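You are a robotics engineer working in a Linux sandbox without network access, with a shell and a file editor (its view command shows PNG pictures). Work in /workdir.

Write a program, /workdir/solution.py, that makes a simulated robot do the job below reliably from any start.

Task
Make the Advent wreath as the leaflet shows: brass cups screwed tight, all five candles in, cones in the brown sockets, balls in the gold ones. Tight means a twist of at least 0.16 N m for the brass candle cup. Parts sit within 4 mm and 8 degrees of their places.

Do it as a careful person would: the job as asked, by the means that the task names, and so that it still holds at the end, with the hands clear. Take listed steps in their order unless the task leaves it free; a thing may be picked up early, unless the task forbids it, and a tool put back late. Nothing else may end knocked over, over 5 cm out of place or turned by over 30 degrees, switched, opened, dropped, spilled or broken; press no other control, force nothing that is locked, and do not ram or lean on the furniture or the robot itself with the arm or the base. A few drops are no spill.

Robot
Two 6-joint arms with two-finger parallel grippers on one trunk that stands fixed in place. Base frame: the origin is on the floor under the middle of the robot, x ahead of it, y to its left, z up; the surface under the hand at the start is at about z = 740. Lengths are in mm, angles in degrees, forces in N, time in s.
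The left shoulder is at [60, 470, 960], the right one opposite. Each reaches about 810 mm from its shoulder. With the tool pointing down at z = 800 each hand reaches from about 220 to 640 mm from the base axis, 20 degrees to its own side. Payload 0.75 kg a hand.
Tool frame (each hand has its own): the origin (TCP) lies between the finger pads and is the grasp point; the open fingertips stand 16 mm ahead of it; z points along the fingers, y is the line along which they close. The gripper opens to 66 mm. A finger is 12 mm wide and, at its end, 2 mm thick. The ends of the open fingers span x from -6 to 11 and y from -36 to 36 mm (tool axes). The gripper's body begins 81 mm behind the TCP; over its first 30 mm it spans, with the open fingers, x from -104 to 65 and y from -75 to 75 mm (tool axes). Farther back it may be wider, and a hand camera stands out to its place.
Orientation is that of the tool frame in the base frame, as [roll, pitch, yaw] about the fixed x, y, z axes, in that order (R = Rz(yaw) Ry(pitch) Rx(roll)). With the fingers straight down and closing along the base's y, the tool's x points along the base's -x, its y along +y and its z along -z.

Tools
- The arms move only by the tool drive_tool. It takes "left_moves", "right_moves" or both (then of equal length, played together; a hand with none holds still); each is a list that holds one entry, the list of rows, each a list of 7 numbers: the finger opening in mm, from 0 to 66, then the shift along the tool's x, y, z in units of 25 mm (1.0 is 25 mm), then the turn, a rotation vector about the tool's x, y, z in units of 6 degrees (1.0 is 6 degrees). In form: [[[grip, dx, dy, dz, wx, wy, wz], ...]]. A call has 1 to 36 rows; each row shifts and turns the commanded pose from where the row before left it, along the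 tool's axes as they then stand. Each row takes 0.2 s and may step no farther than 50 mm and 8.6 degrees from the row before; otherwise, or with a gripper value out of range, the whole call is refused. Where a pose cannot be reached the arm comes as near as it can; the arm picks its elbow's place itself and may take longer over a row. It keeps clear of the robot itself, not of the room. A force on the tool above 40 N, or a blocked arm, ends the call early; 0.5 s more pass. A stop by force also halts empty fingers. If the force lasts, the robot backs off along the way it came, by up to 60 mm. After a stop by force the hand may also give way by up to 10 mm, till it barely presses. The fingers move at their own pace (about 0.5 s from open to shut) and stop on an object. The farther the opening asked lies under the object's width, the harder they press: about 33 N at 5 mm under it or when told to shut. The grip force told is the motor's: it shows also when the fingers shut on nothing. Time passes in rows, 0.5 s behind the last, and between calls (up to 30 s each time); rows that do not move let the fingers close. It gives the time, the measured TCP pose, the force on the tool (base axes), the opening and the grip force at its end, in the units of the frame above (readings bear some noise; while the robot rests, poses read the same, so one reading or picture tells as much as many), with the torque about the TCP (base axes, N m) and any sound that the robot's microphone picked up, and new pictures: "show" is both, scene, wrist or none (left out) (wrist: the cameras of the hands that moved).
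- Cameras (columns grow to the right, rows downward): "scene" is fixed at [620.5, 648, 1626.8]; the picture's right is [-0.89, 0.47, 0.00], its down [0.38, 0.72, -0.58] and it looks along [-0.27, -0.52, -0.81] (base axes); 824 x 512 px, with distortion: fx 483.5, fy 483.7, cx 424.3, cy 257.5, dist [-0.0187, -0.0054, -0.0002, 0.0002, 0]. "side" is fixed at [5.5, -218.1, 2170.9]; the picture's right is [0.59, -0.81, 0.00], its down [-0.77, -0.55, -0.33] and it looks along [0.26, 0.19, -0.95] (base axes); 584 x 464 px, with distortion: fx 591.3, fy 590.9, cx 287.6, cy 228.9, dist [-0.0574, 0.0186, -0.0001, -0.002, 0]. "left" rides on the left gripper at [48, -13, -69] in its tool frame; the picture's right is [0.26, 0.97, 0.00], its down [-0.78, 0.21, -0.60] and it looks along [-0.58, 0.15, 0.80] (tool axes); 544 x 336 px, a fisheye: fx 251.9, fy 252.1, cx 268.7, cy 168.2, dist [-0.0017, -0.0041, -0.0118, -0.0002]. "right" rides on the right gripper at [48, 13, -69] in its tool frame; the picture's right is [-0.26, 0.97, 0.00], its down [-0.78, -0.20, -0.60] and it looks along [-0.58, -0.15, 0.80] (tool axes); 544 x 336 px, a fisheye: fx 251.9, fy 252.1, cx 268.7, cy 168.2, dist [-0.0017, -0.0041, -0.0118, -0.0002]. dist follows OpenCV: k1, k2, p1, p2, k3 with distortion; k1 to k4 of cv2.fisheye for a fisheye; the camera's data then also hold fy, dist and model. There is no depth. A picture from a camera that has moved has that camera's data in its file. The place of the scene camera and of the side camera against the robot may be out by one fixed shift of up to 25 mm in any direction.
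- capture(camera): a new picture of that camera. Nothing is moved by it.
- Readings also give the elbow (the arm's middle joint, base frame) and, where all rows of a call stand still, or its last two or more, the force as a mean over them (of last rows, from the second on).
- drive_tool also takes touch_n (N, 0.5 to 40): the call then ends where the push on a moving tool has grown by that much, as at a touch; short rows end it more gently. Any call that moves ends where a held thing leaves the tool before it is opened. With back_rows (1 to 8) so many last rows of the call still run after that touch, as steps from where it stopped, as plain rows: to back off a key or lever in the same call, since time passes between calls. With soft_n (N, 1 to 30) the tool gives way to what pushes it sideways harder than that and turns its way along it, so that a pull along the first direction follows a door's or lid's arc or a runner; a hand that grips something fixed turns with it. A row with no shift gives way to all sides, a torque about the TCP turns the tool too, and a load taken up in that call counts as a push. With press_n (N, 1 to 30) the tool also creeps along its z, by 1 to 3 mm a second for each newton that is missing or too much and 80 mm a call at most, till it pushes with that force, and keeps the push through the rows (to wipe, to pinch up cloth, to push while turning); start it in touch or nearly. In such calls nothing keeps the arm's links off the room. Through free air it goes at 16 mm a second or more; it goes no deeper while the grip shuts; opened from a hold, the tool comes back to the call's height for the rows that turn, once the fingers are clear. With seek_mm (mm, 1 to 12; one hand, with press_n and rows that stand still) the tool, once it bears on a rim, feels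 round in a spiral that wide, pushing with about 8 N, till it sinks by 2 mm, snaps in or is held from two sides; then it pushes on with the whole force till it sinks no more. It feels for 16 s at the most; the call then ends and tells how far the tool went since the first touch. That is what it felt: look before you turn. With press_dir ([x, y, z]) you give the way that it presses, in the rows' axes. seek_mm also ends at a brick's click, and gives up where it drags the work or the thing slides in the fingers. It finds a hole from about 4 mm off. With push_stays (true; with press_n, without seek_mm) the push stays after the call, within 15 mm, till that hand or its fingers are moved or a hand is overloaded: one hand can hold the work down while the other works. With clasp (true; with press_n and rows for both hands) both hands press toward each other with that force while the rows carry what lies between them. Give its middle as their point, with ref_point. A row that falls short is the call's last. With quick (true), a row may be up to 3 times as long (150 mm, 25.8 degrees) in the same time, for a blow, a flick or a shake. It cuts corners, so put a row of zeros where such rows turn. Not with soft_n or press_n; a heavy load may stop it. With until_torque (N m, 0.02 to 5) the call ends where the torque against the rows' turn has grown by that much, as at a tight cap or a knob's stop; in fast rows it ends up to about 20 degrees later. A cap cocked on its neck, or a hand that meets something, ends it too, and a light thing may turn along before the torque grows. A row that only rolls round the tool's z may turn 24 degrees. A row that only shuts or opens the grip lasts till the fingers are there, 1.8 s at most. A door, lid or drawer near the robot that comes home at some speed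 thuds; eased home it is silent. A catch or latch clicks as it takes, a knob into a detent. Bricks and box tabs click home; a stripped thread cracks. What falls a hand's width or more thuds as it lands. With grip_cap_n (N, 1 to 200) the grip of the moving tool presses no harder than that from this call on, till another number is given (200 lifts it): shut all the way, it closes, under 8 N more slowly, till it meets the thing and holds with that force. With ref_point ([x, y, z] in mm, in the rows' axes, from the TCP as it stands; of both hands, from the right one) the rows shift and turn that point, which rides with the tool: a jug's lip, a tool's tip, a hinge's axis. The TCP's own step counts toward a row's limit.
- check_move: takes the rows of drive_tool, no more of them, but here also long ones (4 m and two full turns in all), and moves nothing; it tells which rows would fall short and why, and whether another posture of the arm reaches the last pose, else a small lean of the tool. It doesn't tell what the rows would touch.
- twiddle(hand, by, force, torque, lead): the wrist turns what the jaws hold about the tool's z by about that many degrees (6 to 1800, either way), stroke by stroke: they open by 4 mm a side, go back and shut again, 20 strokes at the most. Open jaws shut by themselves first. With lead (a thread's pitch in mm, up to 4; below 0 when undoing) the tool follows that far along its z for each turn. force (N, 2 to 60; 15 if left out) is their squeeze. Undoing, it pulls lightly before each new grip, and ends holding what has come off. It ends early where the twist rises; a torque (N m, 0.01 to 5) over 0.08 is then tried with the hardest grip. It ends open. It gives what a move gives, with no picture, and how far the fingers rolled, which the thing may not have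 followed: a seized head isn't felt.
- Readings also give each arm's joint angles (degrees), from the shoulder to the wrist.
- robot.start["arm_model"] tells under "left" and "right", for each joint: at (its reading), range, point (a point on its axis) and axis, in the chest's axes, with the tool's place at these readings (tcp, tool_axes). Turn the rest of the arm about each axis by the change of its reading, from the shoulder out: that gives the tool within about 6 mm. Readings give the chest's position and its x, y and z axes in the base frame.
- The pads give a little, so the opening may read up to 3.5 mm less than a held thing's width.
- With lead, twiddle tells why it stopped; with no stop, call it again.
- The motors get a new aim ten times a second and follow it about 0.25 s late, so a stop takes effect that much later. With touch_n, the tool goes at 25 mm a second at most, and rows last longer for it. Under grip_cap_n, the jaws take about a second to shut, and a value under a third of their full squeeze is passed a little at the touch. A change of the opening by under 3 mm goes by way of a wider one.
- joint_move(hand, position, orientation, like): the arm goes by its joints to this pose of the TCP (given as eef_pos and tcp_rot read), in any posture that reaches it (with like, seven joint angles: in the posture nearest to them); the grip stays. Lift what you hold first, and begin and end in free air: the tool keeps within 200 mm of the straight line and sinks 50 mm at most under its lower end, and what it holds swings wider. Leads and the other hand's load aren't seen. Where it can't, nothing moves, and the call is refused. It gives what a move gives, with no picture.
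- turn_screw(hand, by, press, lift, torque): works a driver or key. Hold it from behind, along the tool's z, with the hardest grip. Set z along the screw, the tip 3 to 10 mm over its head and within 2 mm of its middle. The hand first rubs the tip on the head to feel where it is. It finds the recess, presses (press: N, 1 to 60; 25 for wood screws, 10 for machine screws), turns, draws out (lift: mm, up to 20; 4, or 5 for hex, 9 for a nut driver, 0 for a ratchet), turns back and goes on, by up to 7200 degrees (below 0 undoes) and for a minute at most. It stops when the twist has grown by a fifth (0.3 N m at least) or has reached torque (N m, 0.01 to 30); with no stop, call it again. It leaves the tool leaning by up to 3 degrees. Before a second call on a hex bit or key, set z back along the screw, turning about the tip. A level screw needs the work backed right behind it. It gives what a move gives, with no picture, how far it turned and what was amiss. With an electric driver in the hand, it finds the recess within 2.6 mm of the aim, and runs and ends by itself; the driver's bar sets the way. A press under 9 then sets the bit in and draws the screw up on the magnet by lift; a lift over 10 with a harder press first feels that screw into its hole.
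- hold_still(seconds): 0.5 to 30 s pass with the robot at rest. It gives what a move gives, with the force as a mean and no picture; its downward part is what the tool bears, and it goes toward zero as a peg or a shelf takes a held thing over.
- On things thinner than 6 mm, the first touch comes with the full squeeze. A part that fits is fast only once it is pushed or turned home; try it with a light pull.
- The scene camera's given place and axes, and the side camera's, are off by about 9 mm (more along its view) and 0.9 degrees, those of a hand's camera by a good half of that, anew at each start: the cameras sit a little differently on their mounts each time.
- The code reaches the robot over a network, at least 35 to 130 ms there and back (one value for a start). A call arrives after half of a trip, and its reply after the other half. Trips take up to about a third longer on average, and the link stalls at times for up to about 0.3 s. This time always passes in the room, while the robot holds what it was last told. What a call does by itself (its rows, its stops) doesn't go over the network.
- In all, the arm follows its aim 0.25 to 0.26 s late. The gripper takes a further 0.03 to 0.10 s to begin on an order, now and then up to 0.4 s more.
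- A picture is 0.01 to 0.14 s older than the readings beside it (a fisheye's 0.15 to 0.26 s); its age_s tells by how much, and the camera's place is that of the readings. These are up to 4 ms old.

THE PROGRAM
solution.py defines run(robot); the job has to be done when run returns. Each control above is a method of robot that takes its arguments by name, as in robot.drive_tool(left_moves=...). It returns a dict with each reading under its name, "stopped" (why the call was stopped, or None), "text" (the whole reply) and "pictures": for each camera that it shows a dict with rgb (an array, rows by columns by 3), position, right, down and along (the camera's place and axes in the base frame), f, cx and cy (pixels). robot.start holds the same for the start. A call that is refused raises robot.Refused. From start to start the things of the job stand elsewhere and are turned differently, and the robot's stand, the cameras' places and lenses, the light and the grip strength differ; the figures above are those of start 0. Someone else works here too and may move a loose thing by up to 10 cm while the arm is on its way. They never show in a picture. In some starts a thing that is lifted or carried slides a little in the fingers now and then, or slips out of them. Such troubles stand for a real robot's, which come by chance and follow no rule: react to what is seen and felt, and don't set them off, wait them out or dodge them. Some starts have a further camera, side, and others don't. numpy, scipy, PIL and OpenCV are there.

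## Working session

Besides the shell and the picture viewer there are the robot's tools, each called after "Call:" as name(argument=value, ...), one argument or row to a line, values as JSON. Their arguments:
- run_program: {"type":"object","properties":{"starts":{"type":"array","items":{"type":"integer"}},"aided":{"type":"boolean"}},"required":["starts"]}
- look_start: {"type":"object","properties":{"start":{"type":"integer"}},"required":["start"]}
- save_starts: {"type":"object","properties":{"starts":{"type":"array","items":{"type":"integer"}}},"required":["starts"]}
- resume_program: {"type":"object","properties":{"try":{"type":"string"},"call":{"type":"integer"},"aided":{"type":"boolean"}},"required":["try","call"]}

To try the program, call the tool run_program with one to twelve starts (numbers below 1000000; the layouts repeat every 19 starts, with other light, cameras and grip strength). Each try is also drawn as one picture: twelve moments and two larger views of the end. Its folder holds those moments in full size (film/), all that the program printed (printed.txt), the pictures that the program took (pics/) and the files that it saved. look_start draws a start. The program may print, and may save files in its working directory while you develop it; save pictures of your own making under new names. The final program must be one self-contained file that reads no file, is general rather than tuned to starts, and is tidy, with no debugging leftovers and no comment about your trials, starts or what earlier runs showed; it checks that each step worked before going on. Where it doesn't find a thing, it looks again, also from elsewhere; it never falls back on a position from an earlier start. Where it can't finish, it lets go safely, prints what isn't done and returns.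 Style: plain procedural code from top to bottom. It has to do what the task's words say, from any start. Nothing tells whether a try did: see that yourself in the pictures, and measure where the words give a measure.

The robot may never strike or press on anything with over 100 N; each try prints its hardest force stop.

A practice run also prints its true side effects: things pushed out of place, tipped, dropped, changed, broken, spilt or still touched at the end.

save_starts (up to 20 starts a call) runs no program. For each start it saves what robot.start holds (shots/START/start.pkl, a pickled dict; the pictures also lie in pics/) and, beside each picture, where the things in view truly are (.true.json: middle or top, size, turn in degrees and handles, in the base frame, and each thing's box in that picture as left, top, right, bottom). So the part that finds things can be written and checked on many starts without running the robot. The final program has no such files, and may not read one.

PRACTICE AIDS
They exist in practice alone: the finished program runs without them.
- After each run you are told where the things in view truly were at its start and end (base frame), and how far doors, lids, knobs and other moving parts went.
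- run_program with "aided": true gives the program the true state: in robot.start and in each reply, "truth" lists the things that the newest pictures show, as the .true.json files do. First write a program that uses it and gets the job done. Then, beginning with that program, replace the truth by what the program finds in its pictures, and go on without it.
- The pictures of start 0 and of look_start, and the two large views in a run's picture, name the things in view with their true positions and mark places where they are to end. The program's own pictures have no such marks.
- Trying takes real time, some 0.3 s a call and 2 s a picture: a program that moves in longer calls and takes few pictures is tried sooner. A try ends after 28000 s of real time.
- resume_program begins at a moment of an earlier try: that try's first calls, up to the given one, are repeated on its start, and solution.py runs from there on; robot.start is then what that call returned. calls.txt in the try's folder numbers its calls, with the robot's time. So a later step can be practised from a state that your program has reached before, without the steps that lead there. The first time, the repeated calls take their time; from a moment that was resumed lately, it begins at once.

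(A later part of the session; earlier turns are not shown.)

```bash
cd /workdir/dev && cat p7_skills.py
```

```text
# ---------------------------------------------------------------- picking up and putting in

# Sideways offsets (mm) for one try after another at a hole that the part does not enter.
SEARCH = [(0, 0), (-0.5, 0), (-1, 0), (0.5, 0), (0, 1), (0, -1), (0, 0), (-1.5, 1), (-1.5, -1), (1.5, 1), (1.5, -1),
          (-2.5, 0), (0, 0), (1.5, 0)]


def locate(hand, thing, off_by):
    """Look at a part from close by and correct its pose."""
    view = look(hand)
    found = fit_resting([with_depth(view, thing)], thing, off_by)
    DEBUG(hand, 'locate', thing['kind'], view, found, thing['p'], found['axis'])
    if found["share"] < 0.45 or found["count"] < 20:
        raise Trouble("a %s is not where it was thought to be" % thing["kind"])
    thing.update(p=found["p"], axis=found["axis"])


def fit_held(hand, view, slide, swing, turn=0.0):
    """Fit the held part, which may have slid (mm) and swung (degrees) between the pads, beginning with a turn."""
    thing, R = held_part(hand, view["tool"]), view["tool"][1]
    kind, axes = thing["kind"], np.kron(np.eye(2), R)
    if ARM[hand]["width"] < GRIP[kind][2] / 4:
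        ARM[hand]["held"] = None
        raise Trouble("a part slipped out of the %s hand" % hand)
    axis = from_vector(np.radians(turn) * R[:, 1]) @ thing["axis"]
    lean = swing if kind in PICKS else min(swing, 1.0)
    found = fit_part([view], new_part(kind, thing["p"] + GRIP[kind][0] * (thing["axis"] - axis), axis),
                     axes @ doubt([slide, min(slide, 1.0), slide], [lean, swing, lean]) @ axes.T,
                     max(2.0, 1.3 * slide), material="rose" if kind == "candle" else None)
    sides, end = (found["good"][found["label"] == label] for label in (1, 2))
    found["whole"] = kind not in PICKS or (sides.sum() > 0.6 * len(sides) + 1 and end.sum() > 0.5 * len(end) + 1)
    return found


def clearly_better(found, than):
    return found["count"] > 1.15 * than["count"] + 5


def take_held(hand, view, found):
    p, R = view["tool"]
    ARM[hand]["held"].update(p=R.T @ (found["p"] - p), axis=R.T @ found["axis"])


def measure_held(hand, view, over_table=False):
    """See how the part lies in the fingers; returns whether all of it, with its stem, was made out."""
    pick, fits = ARM[hand]["held"]["kind"] in PICKS, [fit_held(hand, view, 1.5, 3.0)]
    if over_table or not pick:
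        fits.append(fit_held(hand, view, 7.0, 10.0))
    if over_table and not fits[0]["whole"]:
        fits += [fit_held(hand, view, 3.0, 8.0, turn) for turn in (-12, 12, -24, 24, -36, 36)]
    other = max(fits, key=lambda f: (f["whole"], f["count"]))
    found = other if other["whole"] > fits[0]["whole"] or clearly_better(other, fits[0]) else fits[0]
    before = ARM[hand]["held"]["p"]
    if found["whole"]:
        take_held(hand, view, found)
    held = ARM[hand]['held']; DEBUG(hand, 'held', held['kind'], view, found, [f['count'] * (1 if f['whole'] else -1) for f in fits], 'SLID' * (found is not fits[0]), before, held['p'], held['axis'], ARM[hand]['width'])
    return found["whole"]


def watch_held(hand, view):
    """Over the ring, where a pick's stem hardly shows: follow a slide of the held part; returns whether it has moved."""
    kind = ARM[hand]["held"]["kind"]
    if kind == "candle":
        return not measure_held(hand, view)
    still, slid, swung = (fit_held(hand, view, *freedom) for freedom in ((0.1, 0.15), (7.0, 0.15), (7.0, 10.0)))
    found = swung if kind not in PICKS and clearly_better(swung, slid) else slid
    before = ARM[hand]["held"]["p"]
    if clearly_better(found, still):
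        take_held(hand, view, found)
    held = ARM[hand]['held']; DEBUG(hand, 'held', held['kind'], view, found if clearly_better(found, still) else still, [f['count'] for f in (still, slid, swung)], 'SLID' * clearly_better(found, still), before, held['p'], held['axis'], ARM[hand]['width'])
    return clearly_better(found, still) or (swung["whole"] and clearly_better(swung, still))


def reach_to(hand, thing, R):
    """Bring the open fingers round a part, aiming by the hand's camera."""
    travel(hand, hover_point(thing, R), R, opening(hand, thing, reachable(hand, grip_point(thing, R), R)))
    locate(hand, thing, 7)
    if np.linalg.norm(hover_point(thing, R) - ARM[hand]["p"]) > 5:
        move(hand, hover_point(thing, R), R, step=15)
    move(hand, grip_point(thing, R) - 3 * R[:, 2], R, step=15)
    locate(hand, thing, 2.5)
    if np.linalg.norm(grip_point(thing, R) - ARM[hand]["p"]) > 14:
        raise Trouble("the fingers did not get round a %s" % thing["kind"])
    settle(hand, np.zeros(3), grip_point(thing, R), across=1.2, height=2.0)


def pick_up(hand, thing, angle):
    arm, kind = ARM[hand], thing["kind"]
    height, _, width = GRIP[kind]
    park(OTHER[hand])
    DEBUG('pick', hand, kind, thing['p'], thing['axis'], thing['place'], angle)
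    reach_to(hand, thing, choose_grasp(hand, thing, angle)[1])
    p, R = here(hand)
    drive(hand, [arm["q"]], 0, rest=3)
    DEBUG('   gripped', arm['width'], arm['squeeze'])
    if abs(arm["width"] - width) > 6:
        raise Trouble("the fingers did not close well on a %s" % kind)
    axis = unit(R.T @ thing["axis"] * [1, kind in PICKS, 1])
    middle = R.T @ (thing["p"] + height * thing["axis"] - p) * [1, 0, 1]
    arm["held"] = {"kind": kind, "p": middle - height * axis, "axis": axis}
    forget(thing)
    rise(hand, 45, step=12)
    if kind != "candle" and not measure_held(hand, look(hand)):
        inspect_held(hand)


def holding(hand, foot, R, axis=UP):
    """The tool pose near this attitude that holds the part along this axis with its foot at this point."""
    held = ARM[hand]["held"]
    for _ in range(2):
        R = from_vector(np.cross(R @ held["axis"], axis)) @ R
    return foot - R @ held["p"], R


def see_ring(view, off_by=4.0):
    """Fit the ring in this picture and take over its pose; returns whether it was seen."""
    found = fit([with_depth(view)], ring_edges, *WORLD["ring"], doubt([off_by, off_by, 1.0], [0.3, 0.3, off_by / 4]),
                (max(5, 3 * off_by), max(4, 2 * off_by), 4, 3))
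    DEBUG(view['hand'], 'ring', view, found, np.degrees(to_vector(found['R'])))
    if found["share"] < 0.5 or found["count"] < 25:
        return False
    set_ring(found["p"], found["R"])
    view["ring"] = found["p"], found["R"]
    return True


def look_for_ring(hand):
    """Find the ring again from high above."""
    centre = WORLD["ring"][0]
    yaw = bearing(hand, centre)
    reach = min(np.linalg.norm((centre - shoulder(hand))[:2]) - 130, 470)
    travel(hand, np.r_[(shoulder(hand) + reach * radial(np.radians(yaw)))[:2], 1040], pointing(yaw, 15))
    find_ring([look(hand)])


def mouth_in(view, kind, place):
    """The middle of a place's mouth, as this posture of the arm sees it."""
    p, R = view["ring"]
    return p + R @ (MOUTH[kind] * UP + (0 if place == CENTRE else PLACES[place]))


def landmarks(hand, place, pose):
    """How much of the ring near a place the hand's camera would see from this tool pose."""
    view, (p, R) = ARM[hand]["view"], pose
    points = np.array([spot(k, 30) for k in range(13)])
    uv = project(view, view["tool"][0] + (points - p) @ R @ view["tool"][1].T)
    return sample(view["free"], uv[None])[0] @ (60 / (60 + np.linalg.norm(points - spot(place, 30), axis=1)))


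def choose_landing(hand, goal):
    """The tool attitude that best brings the held part into the pose of the goal: (merit, attitude), or None."""
    held, options = ARM[hand]["held"], []
    clearance = clearance_gauge(hand, narrow(held["kind"]))
    for R in attitudes(hand, goal, np.degrees(np.arctan2(-held["axis"][0], -held["axis"][2]))):
        p, R = holding(hand, goal["p"], R, goal["axis"])
        back, above = p - hover_distance(goal) * R[:, 2], (p + 50 * UP, R)
        worth = merit(hand, [(p, R), ((p + back) / 2, R), (back, R), above], clearance)
        if worth is not None and goal["place"] is not None:
            worth += 2 * min(2.0, landmarks(hand, goal["place"], above))
        options.append((worth, R))
    return best_of(options)


def find_rest(hand, tilts):
    """Where and how to leave the held part on the bare table, at the first of these tilts that can be had."""
    for goal in rests(hand, ARM[hand]["held"]["kind"], tilts):
        if (choose_landing(hand, goal) or [0])[0] > 4:
            return goal
    raise Trouble("there is no room on the table")


def inspect_held(hand):
    """Measure a held pick over the bare table, where its dark stem shows."""
    for _ in range(2):
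        goal = find_rest(hand, [0, 70])
        travel(hand, *holding(hand, goal["p"] + 35 * UP, choose_landing(hand, goal)[1], goal["axis"]))
        if measure_held(hand, look(hand), over_table=True):
            return
    raise Trouble("the stem of the held %s does not show" % goal["kind"])


def choose_place(hand, wanted):
    """The wanted place or, if the held part cannot be brought there, another free one; with the tool's attitude."""
    kind = ARM[hand]["held"]["kind"]
    for place in sorted(set(usable(kind)) - set(mounted(kind)), key=lambda k: k != wanted):
        landing = choose_landing(hand, part_at(kind, place))
        if landing:
            return place, landing[1]
    raise Trouble("the %s cannot be brought to a place" % kind)


def viewpoint(hand, place, R):
    """A pose near a place from which the camera sees the ring past the held part."""
    held, back = ARM[hand]["held"], unit(R[:, 0] * [1, 1, 0])
    above = spot(place, MOUTH[held["kind"]] + 26)
    pose, cup = holding(hand, above, R), held["kind"] == "cup"
    aside = holding(hand, above + (4 * UP - 25 * back if cup else 45 * UP + 70 * back), R)
    DEBUG('   landmarks', landmarks(hand, place, pose), landmarks(hand, place, aside))
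    if cup or landmarks(hand, place, pose) < 1.3:
        return pose if merit(hand, [aside], clearance_gauge(hand, 30, held=held)) is None else aside
    return pose


def line_up(hand, place):
    """Bring the held part upright just above a place; returns the place and its mouth."""
    kind, inspected = ARM[hand]["held"]["kind"], False
    for _ in range(4):
        place, R = choose_place(hand, place)
        travel(hand, *viewpoint(hand, place, R))
        view = look(hand)
        if watch_held(hand, view) and kind in PICKS and not inspected:
            inspect_held(hand)
            inspected = True
        elif see_ring(view):
            mouth = mouth_in(view, kind, place)
            p, R = holding(hand, mouth + 20 * UP, R)
            travel(hand, p, R) if np.linalg.norm(p - ARM[hand]["p"]) > 50 else move(hand, p, R, step=15)
            move(hand, *holding(hand, mouth + 7 * UP, R), step=8)
            view = look(hand)
            watch_held(hand, view)
            return place, mouth_in(view, kind, place) if see_ring(view, 1.0) else mouth
        else:
            look_for_ring(hand)
    raise Trouble("the %s could not be lined up with its place" % kind)


def lower(hand, point, depth):
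    """Lower the held part in short steps to this point and up to so much deeper, till it bears on something."""
    foot, push = ARM[hand]["held"]["p"], 2.5
    reached = point[2] - tip_at(hand, foot)[2]
    while reached < depth + 5 and push < 8:
        nudge(hand, foot, point - (reached + 3) * UP, step=4, push=push)
        before, reached = reached, point[2] - tip_at(hand, foot)[2]
        push = 2.5 if reached > before + 1 else push + 3 + 3 * (ARM[hand]["wrench"][2] > 4.5)
        DEBUG('   lower', tip_at(hand, foot) - point, ARM[hand]['wrench'][:3])


def is_in(hand, mouth, depth):
    """Whether the held part has gone to the bottom of the hole at this mouth."""
    pressed, R = here(hand)
    kind = ARM[hand]["held"]["kind"]
    if kind == "cup":
        watch_held(hand, look(hand))
    miss = pressed + R @ ARM[hand]["held"]["p"] - mouth
    DEBUG('try', kind, miss)
    return min(0.68 * depth, 11) < -miss[2] < depth + 4 and np.hypot(miss[0], miss[1]) < (3.5 if kind == "cup" else 6)


def let_go(hand, thing):
    """Open the fingers and draw back from a part."""
    arm = ARM[hand]
    arm["held"] = None
    WORLD["things"].append(thing)
    drive(hand, [arm["q"]], rest=1)
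    set_grip(hand, opening(hand, thing, arm["q"]))
    p, R = here(hand)
    move(hand, p - hover_distance(thing) * R[:, 2], R, step=15)


def check_seat(hand, thing):
    """Look whether a part that was let go sits right."""
    view = look(hand)
    see_ring(view, 8 if thing["home"] else 4)
    found = fit_seated([with_depth(view, thing)], thing)
    DEBUG('placed', thing['kind'], view, found, found['off'], tilt_of(found), TRUTH(thing['p']))
    if found["share"] < 0.4 or not found["sits"]:
        thing["home"] = False
        raise Trouble("the %s does not sit right" % thing["kind"])


def put_in(hand, place):
    """Set the held part into a place, push it home and check that it sits."""
    held = ARM[hand]["held"]
    kind = held["kind"]
    depth = MOUTH[kind] - SEAT[kind] - THREAD * (kind == "cup")
    DEBUG('place', hand, kind, place)
    for out, across in SEARCH:
        place, mouth = line_up(hand, place)
        aim = mouth + rot_z(ARM[hand]["q"][0]) @ [out - 0.4, across, 0]
        settle(hand, held["p"], aim + 2 * UP, across=0.8)
        lower(hand, aim, depth)
        if is_in(hand, mouth, depth):
            break
        rise(hand, mouth[2] + 25 - tip_at(hand, held["p"])[2], step=8)
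        if kind in PICKS:
            inspect_held(hand)
    else:
        raise Trouble("the %s did not go into its place" % kind)
    thing = new_part(kind, spot(place, MOUTH[kind] - depth), place=place)
    let_go(hand, thing)
    check_seat(hand, thing)
    thing["home"] = kind != "cup"


def set_down(hand, goal):
    """Leave the held part on the table in the pose of the goal."""
    landing = choose_landing(hand, goal) or choose_landing(hand, goal := find_rest(hand, STEADY_TILTS[goal["kind"]]))
    DEBUG('set down', goal['p'], goal['axis'])
    travel(hand, *holding(hand, goal["p"] + 35 * UP, landing[1], goal["axis"]))
    measure_held(hand, look(hand), over_table=True)
    move(hand, *holding(hand, goal["p"] + 8 * UP, landing[1], goal["axis"]), step=8)
    lower(hand, goal["p"], 0)
    let_go(hand, at_rest(goal))


def free_hand(hand):
    """After trouble: set down what the hand holds, or else open the fingers and rise."""
    arm = ARM[hand]
    if not parked(hand):
        drive(hand, [arm["q"]], None if arm["held"] else max(arm["grip"], arm["width"] + 14), rest=1)
        rise(hand, 70)
    anchor(hand)
    if arm["held"]:
        set_down(hand, find_rest(hand, STEADY_TILTS[arm["held"]["kind"]]))


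# ---------------------------------------------------------------- screwing the cups tight

SCREWER = "right"
# The twist to reach (N m), with room above the 0.16 asked, and the least that counts.
TWIST_AIM, TWIST_LEAST = 0.23, 0.18
ROLLS = np.arange(-160, 161, 10)
# The point between the fingers' ends, and how far (degrees) they turn between two spokes before they touch one.
FINGER_ENDS, SPOKE_PLAY = np.array([3.5, 0.0, 16.0]), 18.0


def free_sweep(point, ignore=None):
    """The longest range (degrees) through which the wrist can roll above a stud at this point."""
    R = pointing(bearing(SCREWER, point))
    q, above = (joints_for(SCREWER, np.r_[point[:2], TABLE + z], R) for z in (56, 110))
    if q is None or above is None or q[2] < np.radians(36):
        return 0, 0
    clearance = clearance_gauge(SCREWER, 42, (ignore,))
    blocked = [-1] + [k for k, a in enumerate(ROLLS) if clearance(np.r_[q[:5], np.radians(a)]) < 8] + [len(ROLLS)]
    first, last = max(zip(blocked, blocked[1:]), key=lambda pair: pair[1] - pair[0])
    return (ROLLS[first + 1], ROLLS[last - 1]) if last - first > 2 else (0, 0)


def dish_pose(yaw, pitch, height, spare=0.0):
    """The tool's pose with the ends of the open fingers either side of the dish, at this height."""
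    R, ends = pointing(yaw, pitch), spot(CENTRE, height + 5.5 * np.sin(np.radians(pitch)))
    return ends + spare * radial(np.radians(bearing(SCREWER, ends))) - R @ FINGER_ENDS, R


def choose_stroke(degrees):
    """How to turn the ring by all or some of this angle: the tool's first yaw, its pitch and the angle."""
    clearance, options = clearance_gauge(SCREWER, OPEN), []
    for stroke in degrees * np.array([1, 0.6, 0.3]):
        sweep = stroke + SPOKE_PLAY * np.sign(stroke)
        for yaw in np.degrees(to_vector(WORLD["ring"][1])[2]) + np.arange(45, 360, 90):
            for pitch in range(0, 25, 4):
                poses = [dish_pose(yaw + s * sweep, pitch, z) for s, z in ((1, 40), (0.5, 40), (0, 40), (0, 60))]
                worth = merit(SCREWER, poses, clearance)
                if worth is not None and all(joints_for(SCREWER, *dish_pose(yaw + s * sweep, pitch, 60, 8)) is not None
                                             for s in (0, 1)):
                    options.append((worth - pitch / 4 + 8 * stroke / degrees, (yaw, pitch, stroke)))
    if not options:
        raise Trouble("the ring cannot be reached to turn it")
    return best_of(options)[1]


def turn_ring(degrees):
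    """Put the open fingers down between the spokes and turn the ring anticlockwise by one stroke."""
    hand, arm = SCREWER, ARM[SCREWER]
    park(OTHER[hand])
    yaw, pitch, degrees = choose_stroke(degrees)
    sweep = degrees + SPOKE_PLAY * np.sign(degrees)
    travel(hand, *dish_pose(yaw, pitch, 60), OPEN)
    if not see_ring(look(hand)):
        raise Trouble("the ring is not where it was")
    move(hand, *dish_pose(yaw, pitch, 30), step=10)
    see_ring(look(hand), 1.0)
    for height in (26, 19, 12, 6, 1.5):
        p, R = dish_pose(yaw, pitch, height)
        settle(hand, FINGER_ENDS, p + R @ FINGER_ENDS, across=0.9, height=1.0, tries=3)
    DEBUG('dish', yaw, pitch, arm['wrench'], tip_at(hand, FINGER_ENDS) - spot(CENTRE, 0))
    if tip_at(hand, FINGER_ENDS)[2] - (p + R @ FINGER_ENDS)[2] < 3.5:
        follow(hand, [reachable(hand, *dish_pose(yaw + s * sweep, pitch, 1.0)) for s in np.linspace(0.05, 1, 20)])
        DEBUG('turned', degrees, arm['width'], arm['wrench'], tip_at(hand, FINGER_ENDS) - spot(CENTRE, 0))
        move(hand, *dish_pose(yaw + sweep - 8 * np.sign(degrees), pitch, 2.0))
        set_ring(WORLD["ring"][0], rot_z(np.radians(degrees)) @ WORLD["ring"][1])
    rise(hand, 50, step=10)
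    if not see_ring(look(hand), 10):
        look_for_ring(hand)


def workable(studs, degrees):
    """Those of these studs that the wrist could work on from straight above, were the ring turned so far."""
    p, R = WORLD["ring"]
    set_ring(p + 8 * radial(np.radians(bearing(SCREWER, p))) * bool(degrees), rot_z(np.radians(degrees)) @ R)
    sweeps = {k: np.ptp(free_sweep(spot(k, 0), mounted("cup").get(k))) for k in studs}
    set_ring(p, R)
    return [k for k in studs if sweeps[k] >= (220 if degrees else 160)]


def ring_turn():
    return np.degrees(to_vector(WORLD["ring"][1] @ WORLD["ring at first"].T)[2])


def handy_turn():
    """The angle, close to how the ring stood at first, at which the farthest cup is nearest to a hand."""
    def farthest(degrees):
        cups = WORLD["ring"][0] + PLACES[2::3] @ (rot_z(np.radians(degrees)) @ WORLD["ring at first"]).T
        return max(600, cdist(cups[:, :2], [shoulder(hand)[:2] for hand in SIDE]).min(1).max()) + 0.3 * abs(degrees)
    return min(range(-14, 15, 2), key=farthest)


def turn_ring_to(degrees):
    """Turn the ring in strokes till it stands at this angle from how it stood at first."""
    for _ in range(10):
        left = (degrees - ring_turn() + 180) % 360 - 180
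        DEBUG('ring turn', ring_turn(), left, TRUTH(WORLD['ring'][0]))
        if abs(left) < 6:
            return
        turn_ring(left / np.ceil(abs(left) / 64))
    raise Trouble("the ring does not turn")


def tighten(hand, idle):
    """Turn on in small steps while pressing down; returns the twist reached beyond the wrist's own friction."""
    arm, twists = ARM[hand], []
    nudge(hand, np.zeros(3), arm["p"] - 2.5 * UP)
    while len(twists) < 8 and (len(twists) < 3 or np.mean(twists[-3:]) < TWIST_AIM):
        roll(hand, 2.5, 3)
        twists.append(arm["wrench"][5] - idle)
    DEBUG('   twists', np.array(twists), idle, arm['wrench'])
    return np.mean(twists[-3:])


def screw_tight(cup):
    """Turn a cup home in strokes of the wrist and measure its twist."""
    hand, arm = SCREWER, ARM[SCREWER]
    low, high = free_sweep(cup["p"], cup)
    R = pointing(bearing(hand, cup["p"]))
    now = np.degrees(arm["q"][5]) if np.linalg.norm(arm["p"] - cup["p"]) < 150 else 0
    reach_to(hand, cup, R @ rot_z(np.radians(np.clip(now, low, high))))
    turned, idle = 0, 0.1
    while turned < 2000:
        set_grip(hand, 40)
        roll(hand, low - np.degrees(arm["q"][5]), 23)
        set_grip(hand, 0)
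        if abs(arm["width"] - GRIP["cup"][2]) > 4:
            raise Trouble("the fingers did not close well on a cup")
        stopped = roll(hand, high - low - 15, 12 if turned < 500 else 9, until_torque=0.12)
        turned += max(60, np.degrees(arm["q"][5]) - low)
        DEBUG('stroke', turned, arm['p'] - cup['p'], arm['wrench'], arm['width'], stopped and stopped[:60])
        if not stopped:
            idle = np.clip(arm["wrench"][5], 0.07, 0.12)
        elif tighten(hand, idle) >= TWIST_LEAST:
            forget(cup)
            let_go(hand, cup)
            DEBUG('tight', turned)
            cup["home"] = True
            return check_seat(hand, cup)
    raise Trouble("a cup does not get tight")
```

```bash
cd /workdir/dev && cat p8_run.py p9_debug.py build.py
```

```text
# ---------------------------------------------------------------- the job

STEPS = ("cup", "pillar", "cone", "ball", "candle")
NAMES = {"cup": "brass cups screwed tight", "pillar": "pillar candle in the dish", "cone": "cones in the brown sockets",
         "ball": "balls in the gold sockets", "candle": "red candles in the cups"}


def carry(route, kind):
    if route is None:
        raise Trouble("no loose %s is within reach" % kind)
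    hand, thing, angle, goal = route
    pick_up(hand, thing, angle)
    set_down(hand, goal) if goal["place"] is None else put_in(hand, goal["place"])


def astray(things):
    """Those of these parts that lie on or inside the ring."""
    return [t for t in things if np.linalg.norm((middle_of(t) - WORLD["ring"][0])[:2]) < RING_RADIUS + 40]


def bring_round(degrees):
    """Turn the ring, and look again if that may have carried a loose part along."""
    carried = astray([t for kind in STEPS for t in loose(kind)])
    turn_ring_to(degrees)
    if carried:
        survey()


def next_cup():
    """Screw a cup tight, or bring one to a stud, or turn the ring to bring studs within reach."""
    studs = workable(unfinished("cup"), 0)
    for stud in studs:
        if stud in mounted("cup"):
            return screw_tight(mounted("cup")[stud])
    for cups in (astray(loose("cup")), loose("cup") if studs else []):
        route = best_route(cups, studs) or best_shift(cups, studs or BELONGS["cup"])
        if route:
            return carry(route, "cup")
    if studs:
        raise Trouble("no loose cup is within reach")
    turn = max(range(-180, 181, 15), key=lambda a: (len(workable(unfinished("cup"), a)), -abs(a)))
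    if not turn:
        raise Trouble("no stud can be brought within reach")
    bring_round(ring_turn() + turn)


def next_part(kind):
    """Fill the place farthest from the loose parts, or else lay an awkward part down anew."""
    parts, supplier = mounted(kind), shoulder("left" if kind in PICKS else "right")
    places = [k for k in unfinished(kind) if k in usable(kind)]
    for place in sorted(places, key=lambda k: (k not in parts, -np.linalg.norm(spot(k, 0) - supplier))):
        route = relayed_route(kind, place, 18) or relayed_route(kind, place, 6)
        if route:
            return carry(route, kind)
    carry(best_shift(loose(kind), places) or best_shift(loose(kind), usable(kind)), kind)


def recover(trouble):
    """Free the hands and look at everything again."""
    print("Trouble:", trouble)
    DEBUG('TROUBLE', trouble)
    for hand in SIDE:
        free_hand(hand)
    survey()


def next_action(abandoned):
    """Do what comes next by the leaflet; returns False when nothing is left."""
    steps = [kind for kind in STEPS if kind not in abandoned and set(unfinished(kind)) & set(usable(kind))]
    WORLD["step"] = steps[0] if steps else None
    if WORLD["step"] == "cup":
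        next_cup()
    elif abs(ring_turn()) > 22 and "turn" not in abandoned and not mounted("pillar"):
        WORLD["step"] = "turn"
        bring_round(handy_turn())
    elif steps:
        next_part(steps[0])
    else:
        return False
    return True


def assemble():
    """Work through the leaflet, looking again after each trouble and once more at the end."""
    troubles, trouble, checked = [], None, False
    for _ in range(150):
        try:
            if trouble:
                recover(trouble)
                trouble = None
            if next_action([step for step in troubles if troubles.count(step) >= 7] + DEBUG_SKIP()):
                checked = False
            elif checked:
                return
            else:
                survey()
                checked = True
        except Trouble as error:
            trouble = error
            troubles.append(WORLD["step"])
            if troubles.count(WORLD["step"]) > 9:
                return


def run(robot):
    begin(robot)
    try:
        calibrate()
        WORLD.update({"ring at first": WORLD["ring"][1], "wall": WORLD["ring"][0][1] - WALL_FROM_RING, "step": None})
        survey()
        assemble()
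        for hand in SIDE:
            free_hand(hand)
            park(hand)
    except Trouble as trouble:
        print("Trouble:", trouble)
    DEBUG('END')
    for kind in STEPS:
        if unfinished(kind):
            print("Not done: %s (%d missing)" % (NAMES[kind], len(unfinished(kind))))

# ---------------------------------------------------------------- debugging (not in the final program)
import pickle as _pickle, os as _os, time as _time
np.set_printoptions(suppress=True, linewidth=220, precision=2)
_N = [0]
_LOG = [None]
def DEBUG(*args):
    import copy
    if _LOG[0] is None: _LOG[0] = open('debug.txt', 'a', buffering=1)
    out = []; view = None; fits = []
    for a in args:
        if isinstance(a, dict) and 'image' in a: view = a
        elif isinstance(a, dict) and 'good' in a:
            fits.append(a); out.append('[n%d s%.2f p%s sp%s]' % (a['count'], a['share'], a['p'].round(1), a['spread'][:3].round(1)))
        elif isinstance(a, (float, np.floating)): out.append('%.2f' % a)
        else: out.append(str(a))
    tag = ''
    if view is not None:
        if 'id' not in view:
            _N[0] += 1; view['id'] = _N[0]
        _os.makedirs('dbg', exist_ok=True)
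        keep = {k: v for k, v in view.items() if k not in ('maps', 'free', 'depth', 'image')}
        keep['png'] = cv2.imencode('.png', view['image'].astype(np.uint8))[1]
        keep['fits'] = view['fits'] = view.get('fits', []) + [{k: f[k] for k in ('uv', 'good', 'p', 'R')} for f in fits]
        keep['ARM'] = copy.deepcopy({h: {k: v for k, v in a.items() if k != 'view'} for h, a in ARM.items()}); keep['WORLD'] = copy.deepcopy({k: v for k, v in WORLD.items() if k != 'robot'})
        keep['text'] = ' '.join(out)[:60]
        _pickle.dump(keep, open('dbg/%03d.pkl' % view['id'], 'wb')); tag = '#%d' % view['id']
    rb = WORLD.get('robot')
    _LOG[0].write('c%d t%.0f %s %s\n' % (getattr(rb, 'n', 0), getattr(rb, 't', 0), tag, ' '.join(out)))

class Spy:
    def __init__(self, robot):
        self.robot = robot; self.start = robot.start; self.Refused = robot.Refused; self.n = 0; self.t = 0; self.truth = robot.start.get('truth')
        self.f = open('replies.txt', 'a', buffering=1); self.raw = open('raw.pkl', 'ab')
    def __getattr__(self, name):
        fn = getattr(self.robot, name)
        def call(**k):
            r = fn(**k); self.n += 1; self.t = r.get('t', self.t); self.last = r
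            if r.get('truth'): self.truth = r['truth']
            if name != 'capture':
                _pickle.dump((self.n, name, k, {a: b for a, b in r.items() if a not in ('pictures', 'truth')}, {h: ARM[h].get('command') for h in ARM}), self.raw); self.raw.flush()
            hand = k.get('hand') or ('left' if 'left_moves' in k else 'right')
            extra = [l for l in r['text'].split('\n') if not l.startswith(('t:', 'left_', 'right_', 'chest', 'taken')) and 'joints allow' not in l]
            if name != 'capture':
                self.f.write('c%d t%.1f %s %s %s pos%s F%s T%s g%s/%s %s %s\n' % (self.n, self.t, name, hand, {a: (len(b[0]) if a.endswith('moves') else b) for a, b in k.items() if a != 'hand'},
                    r.get(hand + '_eef_pos'), r.get(hand + '_ft_force'), r.get(hand + '_wrist_torque'), r.get(hand + '_grip_width'), r.get(hand + '_gripper_force'), r.get('stopped') or '', extra or ''))
            return r
        return call

def SOUNDS():
    return [l for l in WORLD['robot'].last['text'].split('\n') if 'sound' in l or 'heard' in l or 'click' in l] or ''
def TRUTH(p, r=25):
    return [(t['name'][:6], t['centre'], t['yaw'], t['tilt'], t['foot_top_z']) for t in WORLD['robot'].truth or [] if np.linalg.norm((np.array(t['centre']) - p)[:2]) < r or 'ring' in t['name']]

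def DEBUG_STEPS():
    try: return eval(open('/workdir/dev/steps.txt').read()).get(int(_os.getcwd().split('start')[-1]), STEPS)
    except Exception: return STEPS
def DEBUG_SKIP():
    return [k for k in STEPS if k not in DEBUG_STEPS()]
import sys,glob,os
os.chdir('/workdir/dev')
src=''.join(open(f).read() for f in sorted(glob.glob('p[1-9]_*.py')))
open('core.py','w').write(src)
if len(sys.argv)>1: src+="\n"+open("xlib.py").read()+"\n"+open(sys.argv[1]).read()
else: src=src.replace('def run(robot):','def _run(robot):')+'\ndef run(robot):\n    _run(Spy(robot))\n'
open('/workdir/solution.py','w').write(src)
import symtable,builtins
top=symtable.symtable(src,'solution.py','exec'); known={s.get_name() for s in top.get_symbols() if s.is_assigned() or s.is_imported() or s.is_namespace()}|set(dir(builtins)); used=set()
def walk(t):
    for s in t.get_symbols():
        if s.is_global() and s.is_referenced():
            used.add(s.get_name())
            if s.get_name() not in known: print('UNDEFINED',s.get_name(),'in',t.get_name())
    for c in t.get_children(): walk(c)
walk(top)
un=[n for n in known-set(dir(builtins))-used if n!='run']
if un: print('unused',un)
```

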